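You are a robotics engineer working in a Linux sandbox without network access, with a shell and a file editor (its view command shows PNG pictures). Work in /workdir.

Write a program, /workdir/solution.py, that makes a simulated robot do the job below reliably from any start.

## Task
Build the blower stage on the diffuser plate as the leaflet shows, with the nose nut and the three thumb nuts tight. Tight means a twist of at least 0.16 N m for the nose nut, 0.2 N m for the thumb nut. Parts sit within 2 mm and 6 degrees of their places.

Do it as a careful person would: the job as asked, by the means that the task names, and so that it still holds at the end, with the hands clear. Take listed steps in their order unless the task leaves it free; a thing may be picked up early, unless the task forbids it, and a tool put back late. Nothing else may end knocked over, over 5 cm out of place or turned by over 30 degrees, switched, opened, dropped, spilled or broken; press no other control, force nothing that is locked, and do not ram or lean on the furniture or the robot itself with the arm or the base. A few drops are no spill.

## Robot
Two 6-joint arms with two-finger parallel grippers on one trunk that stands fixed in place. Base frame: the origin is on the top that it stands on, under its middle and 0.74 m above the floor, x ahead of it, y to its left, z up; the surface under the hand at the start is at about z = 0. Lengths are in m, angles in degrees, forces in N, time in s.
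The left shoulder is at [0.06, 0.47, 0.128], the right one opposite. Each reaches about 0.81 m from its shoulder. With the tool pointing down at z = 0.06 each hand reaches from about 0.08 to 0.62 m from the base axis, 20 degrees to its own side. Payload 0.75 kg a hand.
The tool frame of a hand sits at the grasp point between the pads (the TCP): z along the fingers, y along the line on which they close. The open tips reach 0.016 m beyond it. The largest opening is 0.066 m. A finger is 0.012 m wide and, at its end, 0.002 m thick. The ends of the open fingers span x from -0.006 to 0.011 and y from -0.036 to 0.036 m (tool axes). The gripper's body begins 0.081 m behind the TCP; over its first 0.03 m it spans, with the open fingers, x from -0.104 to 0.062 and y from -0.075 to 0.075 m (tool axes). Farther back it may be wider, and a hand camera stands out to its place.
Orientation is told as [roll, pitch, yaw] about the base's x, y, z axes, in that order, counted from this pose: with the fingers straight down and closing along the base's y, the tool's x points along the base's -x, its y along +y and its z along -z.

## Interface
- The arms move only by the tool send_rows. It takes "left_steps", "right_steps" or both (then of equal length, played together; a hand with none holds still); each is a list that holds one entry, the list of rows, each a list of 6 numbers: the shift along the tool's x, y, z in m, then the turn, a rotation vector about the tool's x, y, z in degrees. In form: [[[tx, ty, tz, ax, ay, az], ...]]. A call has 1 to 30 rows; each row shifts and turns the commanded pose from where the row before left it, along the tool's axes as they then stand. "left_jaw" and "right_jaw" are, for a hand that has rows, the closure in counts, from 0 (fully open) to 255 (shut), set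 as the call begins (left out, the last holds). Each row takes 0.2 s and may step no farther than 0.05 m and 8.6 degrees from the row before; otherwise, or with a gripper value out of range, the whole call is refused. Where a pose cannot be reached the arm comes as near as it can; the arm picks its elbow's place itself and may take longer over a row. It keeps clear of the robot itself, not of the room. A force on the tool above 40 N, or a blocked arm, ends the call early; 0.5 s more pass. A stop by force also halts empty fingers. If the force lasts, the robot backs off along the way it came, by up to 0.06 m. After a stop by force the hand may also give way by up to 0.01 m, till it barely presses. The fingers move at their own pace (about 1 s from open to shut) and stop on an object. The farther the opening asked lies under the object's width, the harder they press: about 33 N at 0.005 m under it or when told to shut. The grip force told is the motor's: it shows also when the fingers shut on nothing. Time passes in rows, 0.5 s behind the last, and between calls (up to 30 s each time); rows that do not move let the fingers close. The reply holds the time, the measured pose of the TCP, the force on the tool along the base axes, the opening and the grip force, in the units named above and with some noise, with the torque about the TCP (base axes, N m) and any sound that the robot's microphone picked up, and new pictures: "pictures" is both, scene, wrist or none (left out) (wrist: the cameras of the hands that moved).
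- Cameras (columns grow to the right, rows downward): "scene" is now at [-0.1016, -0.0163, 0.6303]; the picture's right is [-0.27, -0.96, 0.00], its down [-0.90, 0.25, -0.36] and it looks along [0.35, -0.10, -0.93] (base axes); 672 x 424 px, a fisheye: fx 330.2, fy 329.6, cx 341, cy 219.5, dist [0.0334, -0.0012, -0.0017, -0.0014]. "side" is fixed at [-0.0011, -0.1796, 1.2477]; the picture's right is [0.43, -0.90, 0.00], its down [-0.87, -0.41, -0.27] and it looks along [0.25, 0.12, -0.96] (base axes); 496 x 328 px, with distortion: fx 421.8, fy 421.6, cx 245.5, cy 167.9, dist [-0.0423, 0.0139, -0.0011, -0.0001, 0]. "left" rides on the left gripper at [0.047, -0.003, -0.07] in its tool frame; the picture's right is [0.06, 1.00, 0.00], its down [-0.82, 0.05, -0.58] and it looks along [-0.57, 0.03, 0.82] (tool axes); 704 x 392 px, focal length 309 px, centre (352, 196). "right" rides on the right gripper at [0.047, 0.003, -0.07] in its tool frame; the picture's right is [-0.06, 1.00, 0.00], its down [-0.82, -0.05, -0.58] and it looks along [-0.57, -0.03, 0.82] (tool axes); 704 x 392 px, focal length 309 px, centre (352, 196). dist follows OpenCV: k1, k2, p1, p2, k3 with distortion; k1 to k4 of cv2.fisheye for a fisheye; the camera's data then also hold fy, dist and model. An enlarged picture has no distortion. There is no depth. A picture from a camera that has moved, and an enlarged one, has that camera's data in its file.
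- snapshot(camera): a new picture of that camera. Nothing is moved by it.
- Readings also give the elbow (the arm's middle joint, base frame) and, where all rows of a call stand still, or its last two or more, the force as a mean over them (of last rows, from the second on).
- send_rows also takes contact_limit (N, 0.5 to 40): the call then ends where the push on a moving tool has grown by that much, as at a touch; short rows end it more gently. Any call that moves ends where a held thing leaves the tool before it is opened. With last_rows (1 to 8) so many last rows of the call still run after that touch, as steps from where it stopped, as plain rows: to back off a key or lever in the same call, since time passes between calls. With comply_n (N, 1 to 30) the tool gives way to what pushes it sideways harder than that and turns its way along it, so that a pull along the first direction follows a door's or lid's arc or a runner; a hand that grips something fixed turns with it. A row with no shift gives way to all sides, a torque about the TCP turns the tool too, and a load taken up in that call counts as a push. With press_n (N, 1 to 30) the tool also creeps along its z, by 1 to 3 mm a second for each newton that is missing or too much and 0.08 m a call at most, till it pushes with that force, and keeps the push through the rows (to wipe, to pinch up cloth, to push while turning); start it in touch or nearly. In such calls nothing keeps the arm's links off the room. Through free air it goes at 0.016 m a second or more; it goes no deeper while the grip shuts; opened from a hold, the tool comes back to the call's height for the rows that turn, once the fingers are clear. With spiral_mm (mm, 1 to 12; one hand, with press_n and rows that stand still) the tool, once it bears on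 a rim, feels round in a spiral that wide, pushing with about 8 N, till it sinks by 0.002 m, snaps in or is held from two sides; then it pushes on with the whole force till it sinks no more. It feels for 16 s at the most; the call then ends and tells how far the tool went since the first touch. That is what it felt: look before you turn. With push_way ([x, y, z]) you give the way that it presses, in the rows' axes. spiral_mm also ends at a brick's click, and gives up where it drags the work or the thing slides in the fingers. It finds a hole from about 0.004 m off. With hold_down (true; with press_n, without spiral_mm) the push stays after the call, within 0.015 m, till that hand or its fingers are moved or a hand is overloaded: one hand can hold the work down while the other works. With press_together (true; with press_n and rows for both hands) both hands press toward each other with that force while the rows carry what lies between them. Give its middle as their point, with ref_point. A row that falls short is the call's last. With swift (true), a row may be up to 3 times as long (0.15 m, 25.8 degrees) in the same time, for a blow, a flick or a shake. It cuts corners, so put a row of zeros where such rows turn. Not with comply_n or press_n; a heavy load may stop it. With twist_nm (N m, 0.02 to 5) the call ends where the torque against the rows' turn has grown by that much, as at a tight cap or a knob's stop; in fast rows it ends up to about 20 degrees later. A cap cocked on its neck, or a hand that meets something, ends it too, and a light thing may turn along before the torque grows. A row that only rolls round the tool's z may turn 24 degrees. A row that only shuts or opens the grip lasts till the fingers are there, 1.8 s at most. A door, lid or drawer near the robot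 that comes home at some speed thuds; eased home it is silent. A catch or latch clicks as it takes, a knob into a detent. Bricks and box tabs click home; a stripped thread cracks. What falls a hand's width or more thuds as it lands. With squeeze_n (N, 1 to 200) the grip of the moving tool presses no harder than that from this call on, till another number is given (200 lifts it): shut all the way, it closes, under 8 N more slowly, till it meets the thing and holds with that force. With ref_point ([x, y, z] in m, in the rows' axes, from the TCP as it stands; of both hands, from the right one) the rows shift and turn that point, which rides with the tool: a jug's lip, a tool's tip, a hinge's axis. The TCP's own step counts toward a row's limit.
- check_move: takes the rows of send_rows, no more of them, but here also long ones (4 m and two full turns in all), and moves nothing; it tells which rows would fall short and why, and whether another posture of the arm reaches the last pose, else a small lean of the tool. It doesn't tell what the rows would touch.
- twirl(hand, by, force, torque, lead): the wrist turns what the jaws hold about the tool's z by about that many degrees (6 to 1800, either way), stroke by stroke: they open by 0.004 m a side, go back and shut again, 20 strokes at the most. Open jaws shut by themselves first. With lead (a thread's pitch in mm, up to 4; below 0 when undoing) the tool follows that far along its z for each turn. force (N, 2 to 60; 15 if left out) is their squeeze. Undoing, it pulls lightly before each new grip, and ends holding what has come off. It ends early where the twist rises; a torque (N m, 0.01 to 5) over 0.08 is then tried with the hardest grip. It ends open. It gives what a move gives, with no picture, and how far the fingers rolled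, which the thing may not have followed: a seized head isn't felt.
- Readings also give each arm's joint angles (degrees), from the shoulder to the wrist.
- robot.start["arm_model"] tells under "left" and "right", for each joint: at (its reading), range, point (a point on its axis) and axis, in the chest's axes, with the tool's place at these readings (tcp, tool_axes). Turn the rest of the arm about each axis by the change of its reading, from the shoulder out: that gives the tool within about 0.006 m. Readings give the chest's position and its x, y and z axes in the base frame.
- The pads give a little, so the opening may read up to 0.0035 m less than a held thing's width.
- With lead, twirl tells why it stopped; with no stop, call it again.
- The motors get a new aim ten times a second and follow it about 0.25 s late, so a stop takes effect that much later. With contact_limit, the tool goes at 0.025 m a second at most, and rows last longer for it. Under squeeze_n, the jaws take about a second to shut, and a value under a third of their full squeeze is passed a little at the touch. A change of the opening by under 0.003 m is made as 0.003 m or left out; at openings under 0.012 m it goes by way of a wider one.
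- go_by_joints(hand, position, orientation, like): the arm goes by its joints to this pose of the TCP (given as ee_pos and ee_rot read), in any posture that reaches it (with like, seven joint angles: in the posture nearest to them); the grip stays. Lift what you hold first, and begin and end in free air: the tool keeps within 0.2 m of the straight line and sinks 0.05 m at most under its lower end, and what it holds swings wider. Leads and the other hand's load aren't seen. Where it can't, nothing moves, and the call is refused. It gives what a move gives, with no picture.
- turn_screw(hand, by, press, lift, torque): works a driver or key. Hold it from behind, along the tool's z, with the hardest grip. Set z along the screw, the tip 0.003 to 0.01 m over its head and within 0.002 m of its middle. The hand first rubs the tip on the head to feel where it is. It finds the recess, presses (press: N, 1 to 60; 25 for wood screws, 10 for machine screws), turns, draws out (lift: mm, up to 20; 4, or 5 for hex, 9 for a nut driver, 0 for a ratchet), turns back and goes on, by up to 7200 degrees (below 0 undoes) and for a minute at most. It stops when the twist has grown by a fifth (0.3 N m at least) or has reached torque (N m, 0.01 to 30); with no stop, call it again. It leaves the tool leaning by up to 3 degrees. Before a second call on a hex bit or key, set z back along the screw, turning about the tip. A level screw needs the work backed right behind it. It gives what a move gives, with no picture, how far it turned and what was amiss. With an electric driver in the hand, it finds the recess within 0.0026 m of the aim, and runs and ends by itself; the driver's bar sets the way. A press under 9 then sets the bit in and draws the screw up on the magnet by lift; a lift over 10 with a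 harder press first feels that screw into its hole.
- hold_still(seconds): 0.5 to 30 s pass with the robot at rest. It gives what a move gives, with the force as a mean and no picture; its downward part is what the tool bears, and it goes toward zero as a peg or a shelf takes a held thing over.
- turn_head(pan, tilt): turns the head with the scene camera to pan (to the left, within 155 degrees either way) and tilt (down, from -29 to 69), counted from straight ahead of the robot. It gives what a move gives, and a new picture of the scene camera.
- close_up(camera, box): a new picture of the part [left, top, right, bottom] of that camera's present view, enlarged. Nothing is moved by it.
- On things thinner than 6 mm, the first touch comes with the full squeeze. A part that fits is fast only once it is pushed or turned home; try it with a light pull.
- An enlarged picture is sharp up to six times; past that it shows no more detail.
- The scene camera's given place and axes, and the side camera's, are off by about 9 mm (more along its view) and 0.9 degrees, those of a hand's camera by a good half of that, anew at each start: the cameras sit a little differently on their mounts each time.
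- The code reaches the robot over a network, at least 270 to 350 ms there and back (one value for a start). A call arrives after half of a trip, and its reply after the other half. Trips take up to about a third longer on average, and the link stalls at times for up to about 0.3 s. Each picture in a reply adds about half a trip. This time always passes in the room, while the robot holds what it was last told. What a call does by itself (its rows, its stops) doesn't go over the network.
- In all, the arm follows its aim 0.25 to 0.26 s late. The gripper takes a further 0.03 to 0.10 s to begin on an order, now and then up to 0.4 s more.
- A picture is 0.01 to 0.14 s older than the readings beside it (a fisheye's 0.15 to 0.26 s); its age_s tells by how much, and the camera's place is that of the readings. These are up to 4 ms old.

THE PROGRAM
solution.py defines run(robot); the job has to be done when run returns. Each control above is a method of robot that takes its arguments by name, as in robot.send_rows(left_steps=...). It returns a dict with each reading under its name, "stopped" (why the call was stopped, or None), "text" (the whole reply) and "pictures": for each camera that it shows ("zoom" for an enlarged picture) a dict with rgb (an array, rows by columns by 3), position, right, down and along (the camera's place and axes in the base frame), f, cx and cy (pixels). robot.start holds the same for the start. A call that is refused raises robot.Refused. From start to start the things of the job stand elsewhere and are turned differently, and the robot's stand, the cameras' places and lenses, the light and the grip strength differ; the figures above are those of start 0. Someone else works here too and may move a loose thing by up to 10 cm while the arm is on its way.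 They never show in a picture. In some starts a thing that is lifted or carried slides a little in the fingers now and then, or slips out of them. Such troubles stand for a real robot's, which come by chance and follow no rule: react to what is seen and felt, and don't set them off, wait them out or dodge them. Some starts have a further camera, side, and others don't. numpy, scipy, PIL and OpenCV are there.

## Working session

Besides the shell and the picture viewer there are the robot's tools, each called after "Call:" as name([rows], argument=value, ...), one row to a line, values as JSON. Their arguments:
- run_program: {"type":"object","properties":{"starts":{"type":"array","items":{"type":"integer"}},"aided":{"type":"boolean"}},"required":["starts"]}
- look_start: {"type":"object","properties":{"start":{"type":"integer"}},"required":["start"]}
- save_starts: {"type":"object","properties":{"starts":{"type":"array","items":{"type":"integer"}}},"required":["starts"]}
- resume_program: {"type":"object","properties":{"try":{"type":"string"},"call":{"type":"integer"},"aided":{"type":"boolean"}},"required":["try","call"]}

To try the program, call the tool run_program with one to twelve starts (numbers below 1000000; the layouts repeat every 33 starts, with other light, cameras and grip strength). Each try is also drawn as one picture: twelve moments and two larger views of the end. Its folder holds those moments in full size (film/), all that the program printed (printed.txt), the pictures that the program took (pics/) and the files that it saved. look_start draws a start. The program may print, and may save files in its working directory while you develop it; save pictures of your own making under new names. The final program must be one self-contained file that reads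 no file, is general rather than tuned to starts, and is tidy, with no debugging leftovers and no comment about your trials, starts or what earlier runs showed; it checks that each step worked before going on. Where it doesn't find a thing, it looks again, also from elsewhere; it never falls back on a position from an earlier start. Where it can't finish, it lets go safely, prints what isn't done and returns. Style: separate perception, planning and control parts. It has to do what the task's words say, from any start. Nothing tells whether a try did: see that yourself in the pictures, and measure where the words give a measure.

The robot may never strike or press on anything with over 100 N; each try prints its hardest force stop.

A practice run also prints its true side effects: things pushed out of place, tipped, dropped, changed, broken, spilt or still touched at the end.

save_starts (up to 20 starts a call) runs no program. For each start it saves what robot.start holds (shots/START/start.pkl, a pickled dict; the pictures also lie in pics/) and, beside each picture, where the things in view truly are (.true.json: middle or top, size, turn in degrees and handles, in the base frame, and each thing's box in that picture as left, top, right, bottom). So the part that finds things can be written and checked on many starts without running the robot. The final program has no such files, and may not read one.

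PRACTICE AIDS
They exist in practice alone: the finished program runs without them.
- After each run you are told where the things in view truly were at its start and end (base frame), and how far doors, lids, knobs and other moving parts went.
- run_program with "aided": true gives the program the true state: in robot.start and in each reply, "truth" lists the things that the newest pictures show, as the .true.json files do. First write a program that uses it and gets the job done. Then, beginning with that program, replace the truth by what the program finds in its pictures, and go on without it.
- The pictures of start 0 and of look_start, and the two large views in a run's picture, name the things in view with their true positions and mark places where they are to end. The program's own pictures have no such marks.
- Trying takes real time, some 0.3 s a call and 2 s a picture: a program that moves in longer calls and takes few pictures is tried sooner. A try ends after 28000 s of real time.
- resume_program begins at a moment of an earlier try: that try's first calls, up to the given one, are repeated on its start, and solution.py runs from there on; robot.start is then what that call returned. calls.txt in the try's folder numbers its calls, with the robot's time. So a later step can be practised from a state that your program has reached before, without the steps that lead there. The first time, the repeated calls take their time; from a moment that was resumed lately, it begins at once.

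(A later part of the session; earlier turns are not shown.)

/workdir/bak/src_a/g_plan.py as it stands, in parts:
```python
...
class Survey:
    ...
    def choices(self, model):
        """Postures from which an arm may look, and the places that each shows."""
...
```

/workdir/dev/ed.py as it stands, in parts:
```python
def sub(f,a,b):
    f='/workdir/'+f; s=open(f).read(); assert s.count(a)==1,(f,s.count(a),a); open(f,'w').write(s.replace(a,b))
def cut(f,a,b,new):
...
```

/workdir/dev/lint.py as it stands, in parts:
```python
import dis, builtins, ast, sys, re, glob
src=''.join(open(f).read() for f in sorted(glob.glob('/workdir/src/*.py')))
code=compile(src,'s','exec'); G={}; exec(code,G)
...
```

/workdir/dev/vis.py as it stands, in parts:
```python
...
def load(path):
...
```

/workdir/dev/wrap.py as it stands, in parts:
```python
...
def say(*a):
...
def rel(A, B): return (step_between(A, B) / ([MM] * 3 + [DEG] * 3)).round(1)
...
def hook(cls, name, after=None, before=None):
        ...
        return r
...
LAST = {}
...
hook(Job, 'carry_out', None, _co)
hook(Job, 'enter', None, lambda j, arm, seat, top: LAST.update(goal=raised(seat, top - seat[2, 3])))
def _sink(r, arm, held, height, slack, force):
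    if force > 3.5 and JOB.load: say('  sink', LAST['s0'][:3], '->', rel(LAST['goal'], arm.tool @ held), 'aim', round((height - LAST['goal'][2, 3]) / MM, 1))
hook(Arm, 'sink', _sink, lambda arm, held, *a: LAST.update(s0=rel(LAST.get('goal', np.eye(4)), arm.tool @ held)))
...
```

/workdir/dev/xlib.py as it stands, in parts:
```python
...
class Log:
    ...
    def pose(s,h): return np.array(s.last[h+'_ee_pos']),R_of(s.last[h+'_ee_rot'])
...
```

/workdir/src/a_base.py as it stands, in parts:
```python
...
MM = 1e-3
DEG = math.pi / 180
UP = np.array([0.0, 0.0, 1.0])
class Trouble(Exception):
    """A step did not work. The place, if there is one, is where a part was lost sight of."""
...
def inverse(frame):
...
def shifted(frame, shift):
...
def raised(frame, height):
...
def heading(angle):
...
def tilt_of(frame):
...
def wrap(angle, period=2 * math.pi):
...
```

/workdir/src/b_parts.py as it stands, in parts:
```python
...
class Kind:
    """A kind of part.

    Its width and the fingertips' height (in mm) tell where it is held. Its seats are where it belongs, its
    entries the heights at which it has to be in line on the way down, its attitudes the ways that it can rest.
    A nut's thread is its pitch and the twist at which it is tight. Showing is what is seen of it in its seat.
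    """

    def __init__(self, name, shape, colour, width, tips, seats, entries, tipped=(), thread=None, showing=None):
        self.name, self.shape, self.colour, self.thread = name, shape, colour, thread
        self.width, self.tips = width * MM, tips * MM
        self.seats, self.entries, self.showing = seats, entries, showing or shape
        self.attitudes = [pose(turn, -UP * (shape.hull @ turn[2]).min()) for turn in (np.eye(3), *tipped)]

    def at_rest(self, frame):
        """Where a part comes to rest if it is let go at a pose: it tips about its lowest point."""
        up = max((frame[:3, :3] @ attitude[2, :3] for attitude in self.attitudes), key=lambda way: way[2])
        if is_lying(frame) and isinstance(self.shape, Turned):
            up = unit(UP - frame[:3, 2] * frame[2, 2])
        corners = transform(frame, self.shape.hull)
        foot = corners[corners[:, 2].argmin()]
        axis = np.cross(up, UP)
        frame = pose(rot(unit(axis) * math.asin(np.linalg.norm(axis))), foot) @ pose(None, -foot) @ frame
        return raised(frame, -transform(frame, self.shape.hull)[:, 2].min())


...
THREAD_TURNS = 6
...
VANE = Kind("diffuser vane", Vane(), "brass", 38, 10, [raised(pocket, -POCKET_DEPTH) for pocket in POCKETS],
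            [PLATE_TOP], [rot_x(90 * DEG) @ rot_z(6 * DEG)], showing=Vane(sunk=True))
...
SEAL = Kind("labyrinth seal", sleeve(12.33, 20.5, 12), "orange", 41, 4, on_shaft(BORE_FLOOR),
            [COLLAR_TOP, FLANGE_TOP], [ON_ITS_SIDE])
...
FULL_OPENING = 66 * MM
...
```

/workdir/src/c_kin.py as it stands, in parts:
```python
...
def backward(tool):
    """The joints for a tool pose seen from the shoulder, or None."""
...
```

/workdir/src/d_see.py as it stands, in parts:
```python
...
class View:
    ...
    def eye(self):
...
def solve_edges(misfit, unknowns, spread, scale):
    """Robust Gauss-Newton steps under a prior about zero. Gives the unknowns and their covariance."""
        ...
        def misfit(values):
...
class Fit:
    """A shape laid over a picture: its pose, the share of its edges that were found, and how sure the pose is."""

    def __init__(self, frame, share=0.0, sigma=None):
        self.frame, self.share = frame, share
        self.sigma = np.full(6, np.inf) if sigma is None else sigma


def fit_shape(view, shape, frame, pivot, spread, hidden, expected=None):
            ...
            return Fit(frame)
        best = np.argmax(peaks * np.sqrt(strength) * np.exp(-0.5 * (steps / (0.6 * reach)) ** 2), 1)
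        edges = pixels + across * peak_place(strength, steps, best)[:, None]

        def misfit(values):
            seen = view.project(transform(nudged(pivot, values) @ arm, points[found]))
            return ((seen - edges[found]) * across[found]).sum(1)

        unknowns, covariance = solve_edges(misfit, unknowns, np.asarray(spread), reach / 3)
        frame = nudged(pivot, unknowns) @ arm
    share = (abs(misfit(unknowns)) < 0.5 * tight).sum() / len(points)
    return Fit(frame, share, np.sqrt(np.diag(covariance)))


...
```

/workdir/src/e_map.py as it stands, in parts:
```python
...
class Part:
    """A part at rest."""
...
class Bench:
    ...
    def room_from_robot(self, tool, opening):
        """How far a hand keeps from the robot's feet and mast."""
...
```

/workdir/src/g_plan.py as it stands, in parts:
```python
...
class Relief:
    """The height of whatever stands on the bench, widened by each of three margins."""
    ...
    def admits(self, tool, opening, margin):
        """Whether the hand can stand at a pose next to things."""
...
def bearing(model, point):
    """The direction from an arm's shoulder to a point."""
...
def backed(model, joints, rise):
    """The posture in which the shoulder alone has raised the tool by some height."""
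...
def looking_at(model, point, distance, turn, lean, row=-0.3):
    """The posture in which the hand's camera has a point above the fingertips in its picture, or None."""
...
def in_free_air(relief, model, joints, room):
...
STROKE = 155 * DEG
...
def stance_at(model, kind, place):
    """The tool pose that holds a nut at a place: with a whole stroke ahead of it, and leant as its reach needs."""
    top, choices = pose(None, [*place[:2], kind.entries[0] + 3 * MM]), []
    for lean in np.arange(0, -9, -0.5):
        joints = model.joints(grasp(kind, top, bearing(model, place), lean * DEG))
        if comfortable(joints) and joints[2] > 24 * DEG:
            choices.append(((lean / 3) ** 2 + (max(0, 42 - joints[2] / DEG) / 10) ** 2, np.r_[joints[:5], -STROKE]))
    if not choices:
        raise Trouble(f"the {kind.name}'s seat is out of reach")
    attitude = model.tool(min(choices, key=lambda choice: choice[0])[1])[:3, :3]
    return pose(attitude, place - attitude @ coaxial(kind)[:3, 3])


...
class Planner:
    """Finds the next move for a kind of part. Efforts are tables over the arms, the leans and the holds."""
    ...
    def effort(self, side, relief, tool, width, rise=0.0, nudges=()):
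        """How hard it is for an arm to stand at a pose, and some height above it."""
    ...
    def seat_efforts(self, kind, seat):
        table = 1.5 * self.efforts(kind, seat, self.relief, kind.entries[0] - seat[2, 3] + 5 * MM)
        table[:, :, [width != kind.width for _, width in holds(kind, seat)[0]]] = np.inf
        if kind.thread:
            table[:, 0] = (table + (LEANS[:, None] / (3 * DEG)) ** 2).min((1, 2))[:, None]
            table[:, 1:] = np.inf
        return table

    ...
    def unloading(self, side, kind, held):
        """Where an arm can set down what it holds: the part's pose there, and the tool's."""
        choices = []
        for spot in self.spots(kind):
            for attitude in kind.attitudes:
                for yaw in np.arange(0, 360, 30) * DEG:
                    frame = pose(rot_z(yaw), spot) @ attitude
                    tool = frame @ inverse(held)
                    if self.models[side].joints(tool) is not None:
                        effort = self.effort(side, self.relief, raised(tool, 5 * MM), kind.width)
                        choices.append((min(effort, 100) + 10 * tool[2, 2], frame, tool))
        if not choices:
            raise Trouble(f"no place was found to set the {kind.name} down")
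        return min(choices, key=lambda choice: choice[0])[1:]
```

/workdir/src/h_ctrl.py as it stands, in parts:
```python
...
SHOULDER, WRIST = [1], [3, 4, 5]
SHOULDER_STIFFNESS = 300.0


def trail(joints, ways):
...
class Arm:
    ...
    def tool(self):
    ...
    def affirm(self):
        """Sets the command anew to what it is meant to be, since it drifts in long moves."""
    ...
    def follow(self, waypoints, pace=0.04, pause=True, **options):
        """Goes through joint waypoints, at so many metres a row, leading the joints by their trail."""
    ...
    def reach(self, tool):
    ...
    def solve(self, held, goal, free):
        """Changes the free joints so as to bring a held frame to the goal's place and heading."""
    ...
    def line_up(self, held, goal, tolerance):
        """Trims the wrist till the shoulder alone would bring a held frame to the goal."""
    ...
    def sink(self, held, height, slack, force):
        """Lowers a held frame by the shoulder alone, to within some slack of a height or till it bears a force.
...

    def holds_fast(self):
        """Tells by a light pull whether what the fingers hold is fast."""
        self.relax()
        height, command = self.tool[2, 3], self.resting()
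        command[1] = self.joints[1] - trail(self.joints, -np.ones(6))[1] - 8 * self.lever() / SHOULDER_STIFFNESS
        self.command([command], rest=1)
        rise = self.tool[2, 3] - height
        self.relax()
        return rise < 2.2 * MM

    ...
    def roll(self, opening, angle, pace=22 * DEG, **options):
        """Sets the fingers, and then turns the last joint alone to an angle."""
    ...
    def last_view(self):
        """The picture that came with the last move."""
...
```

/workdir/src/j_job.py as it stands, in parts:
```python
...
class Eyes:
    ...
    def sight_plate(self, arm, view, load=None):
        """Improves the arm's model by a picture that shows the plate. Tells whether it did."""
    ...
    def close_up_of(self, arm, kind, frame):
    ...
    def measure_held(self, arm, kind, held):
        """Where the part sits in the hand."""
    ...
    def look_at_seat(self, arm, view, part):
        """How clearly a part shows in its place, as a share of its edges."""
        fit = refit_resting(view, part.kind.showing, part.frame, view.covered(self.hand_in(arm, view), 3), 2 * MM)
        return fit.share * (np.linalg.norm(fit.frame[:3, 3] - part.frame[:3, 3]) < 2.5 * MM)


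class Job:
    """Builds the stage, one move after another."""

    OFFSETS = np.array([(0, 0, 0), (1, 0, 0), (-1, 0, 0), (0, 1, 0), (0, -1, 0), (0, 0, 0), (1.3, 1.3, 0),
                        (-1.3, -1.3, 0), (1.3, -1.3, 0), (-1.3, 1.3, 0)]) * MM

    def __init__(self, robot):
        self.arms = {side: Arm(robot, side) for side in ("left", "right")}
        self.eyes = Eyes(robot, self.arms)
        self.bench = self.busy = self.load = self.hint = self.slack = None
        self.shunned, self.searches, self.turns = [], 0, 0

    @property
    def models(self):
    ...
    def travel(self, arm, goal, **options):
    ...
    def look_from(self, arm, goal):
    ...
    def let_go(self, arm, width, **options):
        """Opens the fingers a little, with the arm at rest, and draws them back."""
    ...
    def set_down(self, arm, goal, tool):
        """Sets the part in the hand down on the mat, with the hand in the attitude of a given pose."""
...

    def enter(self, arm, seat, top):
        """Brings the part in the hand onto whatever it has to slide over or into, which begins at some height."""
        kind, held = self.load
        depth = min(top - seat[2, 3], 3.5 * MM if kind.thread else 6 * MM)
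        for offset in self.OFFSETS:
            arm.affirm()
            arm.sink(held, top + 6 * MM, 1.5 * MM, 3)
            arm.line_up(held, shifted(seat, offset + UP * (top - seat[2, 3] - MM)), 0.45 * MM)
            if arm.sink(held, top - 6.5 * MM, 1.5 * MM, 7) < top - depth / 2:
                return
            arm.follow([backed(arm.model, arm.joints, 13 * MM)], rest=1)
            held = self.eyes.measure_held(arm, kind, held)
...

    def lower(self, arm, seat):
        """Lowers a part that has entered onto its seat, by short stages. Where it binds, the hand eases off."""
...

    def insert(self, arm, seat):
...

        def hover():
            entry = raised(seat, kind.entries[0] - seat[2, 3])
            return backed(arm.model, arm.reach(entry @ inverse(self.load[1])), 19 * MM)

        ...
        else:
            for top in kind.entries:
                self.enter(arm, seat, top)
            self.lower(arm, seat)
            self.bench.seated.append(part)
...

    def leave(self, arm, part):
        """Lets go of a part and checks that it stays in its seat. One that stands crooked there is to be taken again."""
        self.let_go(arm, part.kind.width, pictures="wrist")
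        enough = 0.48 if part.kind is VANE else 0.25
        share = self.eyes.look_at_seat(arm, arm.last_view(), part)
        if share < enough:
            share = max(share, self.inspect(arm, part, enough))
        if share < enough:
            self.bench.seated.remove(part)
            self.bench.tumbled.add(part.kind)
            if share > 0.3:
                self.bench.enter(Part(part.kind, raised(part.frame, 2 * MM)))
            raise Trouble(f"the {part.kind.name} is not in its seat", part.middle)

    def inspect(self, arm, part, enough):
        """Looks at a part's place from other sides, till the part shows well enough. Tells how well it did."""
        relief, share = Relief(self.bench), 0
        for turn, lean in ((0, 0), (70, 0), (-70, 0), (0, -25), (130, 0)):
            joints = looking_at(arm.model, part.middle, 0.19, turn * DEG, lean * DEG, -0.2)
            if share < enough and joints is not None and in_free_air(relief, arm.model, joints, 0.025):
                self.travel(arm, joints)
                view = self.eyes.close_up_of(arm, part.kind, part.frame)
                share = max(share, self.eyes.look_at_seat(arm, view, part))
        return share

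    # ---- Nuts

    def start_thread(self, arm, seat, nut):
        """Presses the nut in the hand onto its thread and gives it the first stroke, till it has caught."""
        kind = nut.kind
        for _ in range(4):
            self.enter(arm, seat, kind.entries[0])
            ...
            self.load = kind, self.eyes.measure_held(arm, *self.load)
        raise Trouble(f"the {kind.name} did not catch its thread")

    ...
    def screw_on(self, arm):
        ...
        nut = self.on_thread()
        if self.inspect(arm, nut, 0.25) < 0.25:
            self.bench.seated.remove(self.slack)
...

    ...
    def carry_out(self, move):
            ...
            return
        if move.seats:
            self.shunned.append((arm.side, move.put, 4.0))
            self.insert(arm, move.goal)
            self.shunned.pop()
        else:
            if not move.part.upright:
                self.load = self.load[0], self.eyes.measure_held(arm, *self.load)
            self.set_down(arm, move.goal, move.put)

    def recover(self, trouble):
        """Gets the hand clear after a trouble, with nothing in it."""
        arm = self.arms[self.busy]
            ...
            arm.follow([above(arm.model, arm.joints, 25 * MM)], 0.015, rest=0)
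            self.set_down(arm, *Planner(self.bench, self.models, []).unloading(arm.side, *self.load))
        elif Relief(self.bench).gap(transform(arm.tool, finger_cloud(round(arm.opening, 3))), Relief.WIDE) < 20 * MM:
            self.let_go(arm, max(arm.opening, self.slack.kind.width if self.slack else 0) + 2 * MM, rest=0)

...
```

```bash
cd /workdir && cat dev/ed.py && cat > /tmp/e.py <<'EOF'
exec(open('/workdir/dev/ed.py').read())
import os; os.chdir('/workdir')
def S(f,a,b):
    p='/workdir/src/'+f; t=open(p).read(); assert t.count(a)==1,(f,a,t.count(a)); open(p,'w').write(t.replace(a,b))
def C(f,a,b,new):
    p='/workdir/src/'+f; t=open(p).read(); i=t.index(a); j=t.index(b,i); open(p,'w').write(t[:i]+new+t[j:])
S('h_ctrl.py','''SHOULDER_STIFFNESS = 300.0
''','''SHOULDER_STIFFNESS = 300.0
OUTWARD_CREEP = 0.6 * MM
''')
S('h_ctrl.py','''    def holds_fast(self):''','''    def spiral(self, held, goal):
        """Circles a held frame round the goal by the wrist, ever closer, while the shoulder keeps up its push."""
        command = backward(self.aim)
        level = raised(goal, (self.tool @ held)[2, 3] - goal[2, 3])
        command[3:5] = self.solve(held, level, SHOULDER + WRIST)[3:5]
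        radii = np.radians([0.5, *np.linspace(0.9, 0.3, 27), 0])
        self.command([command + np.r_[0, 0, 0, radius * heading(38 * DEG * row)] for row, radius in enumerate(radii)],
                     rest=0)

    def holds_fast(self):''')
S('b_parts.py','''        self.attitudes = [pose(turn,''','''        self.travel = THREAD_TURNS * thread[0] if thread else 0.0
        self.attitudes = [pose(turn,''')
S('b_parts.py','''    A nut's thread is its pitch and the twist at which it is tight. Showing is what is seen of it in its seat.
''','''    A nut's thread is its pitch and the twist at which it is tight; its travel is how far it screws down.
    Showing is what is seen of a part in its seat.
''')
S('j_job.py','''    OFFSETS = np.array([(0, 0, 0), (1, 0, 0), (-1, 0, 0), (0, 1, 0), (0, -1, 0), (0, 0, 0), (1.3, 1.3, 0),
                        (-1.3, -1.3, 0), (1.3, -1.3, 0), (-1.3, 1.3, 0)]) * MM
''','''    OFFSETS = np.array([(0, 0, 0), (0, 0, 0), (-1, 0, 0), (0.5, 1, 0), (0.5, -1, 0), (0, 0, 0)]) * MM
''')
C('j_job.py','    def enter(self, arm, seat, top):','    def lower(self','''    def hover(self, arm, seat):
        """The posture that holds the part in line with its seat, above the first rim that it has to pass."""
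        kind, held = self.load
        return backed(arm.model, arm.reach(raised(seat, kind.entries[0] - seat[2, 3]) @ inverse(held)), 19 * MM)

    def back_off(self, arm):
        kind, held = self.load
        arm.follow([backed(arm.model, arm.joints, kind.entries[0] + 17 * MM - (arm.tool @ held)[2, 3])], rest=1)

    def pass_rim(self, arm, seat, top, offset):
        """Feeds the part in the hand past a rim at some height, feeling round if it lands on it. Tells if it is in."""
        kind, held = self.load
        depth = min(top - seat[2, 3] - kind.travel, 5.5 * MM)
        aim = shifted(seat, offset + UP * (top - seat[2, 3] - MM))
        arm.affirm()
        arm.sink(held, top + 6 * MM, 1.5 * MM, 3)
        arm.line_up(held, shifted(aim, -OUTWARD_CREEP * heading(bearing(arm.model, aim[:3, 3]))), 0.45 * MM)
        landed = arm.sink(held, top - 5.5 * MM, 1.5 * MM, 3) > top - 0.7 * depth
        if landed:
            arm.spiral(held, aim)
            arm.sink(held, top - 6.5 * MM, 1.5 * MM, 4)
        if kind is not VANE and (landed or depth < 5 * MM):
            self.load = kind, self.eyes.measure_held(arm, kind, held)
        frame = arm.tool @ self.load[1]
        highest = frame[2, 3] + 0.6 * kind.shape.radius * math.sin(tilt_of(inverse(seat) @ frame))
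        return highest < top - 0.55 * depth and np.linalg.norm(frame[:2, 3] - seat[:2, 3]) < 2.8 * MM

    def enter(self, arm, seat):
        """Brings the part in the hand onto whatever it has to slide over or into."""
        kind, relief = self.load[0], Relief(self.bench)
        for offset in self.OFFSETS:
            self.load = kind, self.eyes.measure_held(arm, *self.load)
            if not relief.admits(raised(seat @ inverse(self.load[1]), 4 * MM), round(arm.opening, 3), Relief.TIGHT):
                raise Trouble(f"the {kind.name} has shifted too far in the fingers")
            if abs(self.hover(arm, seat) - arm.joints).max() > 2 * DEG:
                arm.follow([self.hover(arm, seat)], rest=0)
            if all(self.pass_rim(arm, seat, top, offset) for top in kind.entries):
                return
            self.back_off(arm)
        raise Trouble(f"the {kind.name} did not go in")

''')
C('j_job.py','''
        def hover():''','''        if kind.thread:
            self.start_thread''','''        self.eyes.sight_plate(arm, self.look_from(arm, self.hover(arm, seat)), self.load)
''')
S('j_job.py','''            for top in kind.entries:
                self.enter(arm, seat, top)
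''','''            self.enter(arm, seat)
''')
C('j_job.py','    def leave(self','    def inspect(','''    def leave(self, arm, part):
        """Lets go of a part and checks that it stays in its seat. One that doesn't is looked for there first."""
        self.let_go(arm, part.kind.width, pictures="wrist")
        enough = 0.48 if part.kind in (VANE, SEAL) else 0.25
        if self.eyes.look_at_seat(arm, arm.last_view(), part) < enough and not self.inspect(arm, part, enough):
            self.bench.seated.remove(part)
            self.bench.tumbled.add(part.kind)
            if not part.kind.thread:
                self.bench.enter(Part(part.kind, raised(part.frame, 2 * MM)))
            raise Trouble(f"the {part.kind.name} is not in its seat", part.middle)

''')
C('j_job.py','    def inspect(','    # ---- Nuts','''    def inspect(self, arm, part, enough):
        """Looks at a part's place from other sides. Tells whether the part shows well enough from one of them."""
        relief = Relief(self.bench)
        for turn, lean in ((0, 0), (70, 0), (-70, 0), (0, -25), (130, 0)):
            joints = looking_at(arm.model, part.middle, 0.19, turn * DEG, lean * DEG, -0.2)
            if joints is not None and in_free_air(relief, arm.model, joints, 0.025):
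                self.travel(arm, joints)
                if self.eyes.look_at_seat(arm, self.eyes.close_up_of(arm, part.kind, part.frame), part) >= enough:
                    return True
        return False

''')
S('j_job.py','if self.inspect(arm, nut, 0.25) < 0.25:','if not self.inspect(arm, nut, 0.25):')
S('j_job.py','part.frame[:3, 3]) < 2.5 * MM)','part.frame[:3, 3]) < 2 * MM)')
C('j_job.py','''        kind = nut.kind
        for _ in range(4):''','''        raise Trouble(f"the {kind.name} did not catch''','''        kind, start = nut.kind, seat[2, 3] + nut.kind.travel
        for _ in range(4):
            self.enter(arm, seat)
            if arm.sink(self.load[1], start - 4 * MM, 0, 5) < start + 5 * MM:
                load, self.load = self.load, None
                self.slack, self.turns = nut, THREAD_TURNS - STROKE / math.pi
                self.bench.seated.append(nut)
                arm.roll(0, STROKE)
                if arm.holds_fast():
                    return
                self.bench.seated.remove(nut)
                self.load, self.slack = load, None
                arm.roll(0, -STROKE)
            self.back_off(arm)
''')
C('j_job.py','''        if move.seats:
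            self.shunned.append''','    def recover(','''        self.shunned.append((arm.side, move.put, 4.0))
        if move.seats:
            self.insert(arm, move.goal)
        else:
            if not move.part.upright:
                self.load = self.load[0], self.eyes.measure_held(arm, *self.load)
            self.set_down(arm, move.goal, move.put)
        self.shunned.pop()

''')
S('j_job.py','''            self.set_down(arm, *Planner(self.bench, self.models, []).unloading(arm.side, *self.load))
''','''            goal, tool = Planner(self.bench, self.models, self.shunned).unloading(arm.side, *self.load)
            self.shunned.append((arm.side, tool, 20.0))
            self.set_down(arm, goal, tool)
            self.shunned.pop()
''')
C('g_plan.py','''                        effort = self.effort(side, self.relief, raised(tool, 5''','        if not choices:\n            raise Trouble(f"no place','''                        effort = min(self.effort(side, self.relief, raised(tool, 10 * MM), kind.width), 100)
                        room = self.bench.room_from_robot(tool, FULL_OPENING)
                        choices.append((effort + 10 * tool[2, 2] - 50 * min(room, 0.08), frame, tool))
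''')
S('d_see.py','''    """A shape laid over a picture: its pose, the share of its edges that were found, and how sure the pose is."""

    def __init__(self, frame, share=0.0, sigma=None):
        self.frame, self.share = frame, share
        self.sigma = np.full(6, np.inf) if sigma is None else sigma
''','''    """A shape laid over a picture: its pose, and the share of its edges that were found."""

    def __init__(self, frame, share=0.0):
        self.frame, self.share = frame, share
''')
S('d_see.py','unknowns, covariance = solve_edges(misfit, unknowns, np.asarray(spread), reach / 3)','unknowns = solve_edges(misfit, unknowns, np.asarray(spread), reach / 3)[0]')
S('d_see.py','''    share = (abs(misfit(unknowns)) < 0.5 * tight).sum() / len(points)
    return Fit(frame, share, np.sqrt(np.diag(covariance)))''','''    return Fit(frame, (abs(misfit(unknowns)) < 0.5 * tight).sum() / len(points))''')
p='/workdir/dev/wrap.py'; t=open(p).read()
t=t.replace("hook(Job, 'enter', None, lambda j, arm, seat, top: LAST","hook(Arm, 'spiral', lambda r, arm, held, goal: say('  spiral', rel(LAST['goal'], arm.tool @ held)))\nhook(Job, 'pass_rim', lambda r, j, arm, *a: r or say('  NOT IN', rel(LAST['goal'], arm.tool @ j.load[1])), lambda j, arm, seat, top, offset: LAST").replace("if force > 3.5 and JOB.load:","if height < LAST.get('goal', np.eye(4))[2, 3] and JOB.load:")
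open(p,'w').write(t)
open('/workdir/dev/ed.py','w').write('''def S(f,a,b):
    p='/workdir/src/'+f; t=open(p).read(); assert t.count(a)==1,(f,a,t.count(a)); open(p,'w').write(t.replace(a,b))
def C(f,a,b,new):
    p='/workdir/src/'+f; t=open(p).read(); i=t.index(a); j=t.index(b,i); open(p,'w').write(t[:i]+new+t[j:])
''')
EOF
python3 /tmp/e.py && python3 dev/lint.py | grep -v "unknown attrs"; cat src/*.py | awk 'length>120{print NR": "$0}'
```

```text
def sub(f,a,b):
    f='/workdir/'+f; s=open(f).read(); assert s.count(a)==1,(f,s.count(a),a); open(f,'w').write(s.replace(a,b))
def cut(f,a,b,new):
    """replace from the start of a up to (not including) b"""
    f='/workdir/'+f; s=open(f).read(); assert s.count(a)==1,(f,s.count(a),a); i=s.index(a); j=s.index(b,i) if b else len(s); open(f,'w').write(s[:i]+new+s[j:])
stored, never read set()
lines 2246 long [239, 908, 1178, 1415, 2091, 2096]
239:             self.tiers.append(transform(seat, np.vstack([drum(12.1 * MM, top), drum(15.5 * MM, top) - [16 * MM, 0, 0]])))
908:         if len(chosen) < 6 and all(abs(wrap(values[2] - other[2], period * DEG)) > period * DEG / 9 for other in chosen):
1178:     joints = model.joints(shifted(tool, point - camera[:3, :3] @ unit(np.array([0, row, 1])) * distance - camera[:3, 3]))
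1415:         reaches = np.array([np.linalg.norm((places - model.base[:3, 3])[:, :2], axis=1) for model in self.models.values()])
2091:             return (arm.tool @ held)[2, 3] < place[2] - 2.5 * MM or arm.tool[:3, 2] @ stance[:3, 2] < math.cos(2.5 * DEG)
2096:                 arm.follow([above(arm.model, arm.joints, 10 * MM), backed(arm.model, arm.reach(stance), 8 * MM)], rest=0)
```

```bash
cd /workdir && ls && wc -l src/*.py && cat build.sh && cat src/*.py | awk 'length>120'
```

```text
__pycache__
bak
build.sh
dev
mont.py
pics
runs
shots
solution.py
src
start0
v
   136 src/a_base.py
   244 src/b_parts.py
   131 src/c_kin.py
   288 src/d_see.py
   262 src/e_map.py
   407 src/g_plan.py
   252 src/h_ctrl.py
   526 src/j_job.py
  2246 total
#!/bin/bash
# ./build.sh [dev files...]  -> solution.py
cd /workdir; cat src/*.py "$@" > solution.py; python3 -m py_compile solution.py
            self.tiers.append(transform(seat, np.vstack([drum(12.1 * MM, top), drum(15.5 * MM, top) - [16 * MM, 0, 0]])))
        if len(chosen) < 6 and all(abs(wrap(values[2] - other[2], period * DEG)) > period * DEG / 9 for other in chosen):
    joints = model.joints(shifted(tool, point - camera[:3, :3] @ unit(np.array([0, row, 1])) * distance - camera[:3, 3]))
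        reaches = np.array([np.linalg.norm((places - model.base[:3, 3])[:, :2], axis=1) for model in self.models.values()])
            return (arm.tool @ held)[2, 3] < place[2] - 2.5 * MM or arm.tool[:3, 2] @ stance[:3, 2] < math.cos(2.5 * DEG)
                arm.follow([above(arm.model, arm.joints, 10 * MM), backed(arm.model, arm.reach(stance), 8 * MM)], rest=0)
```

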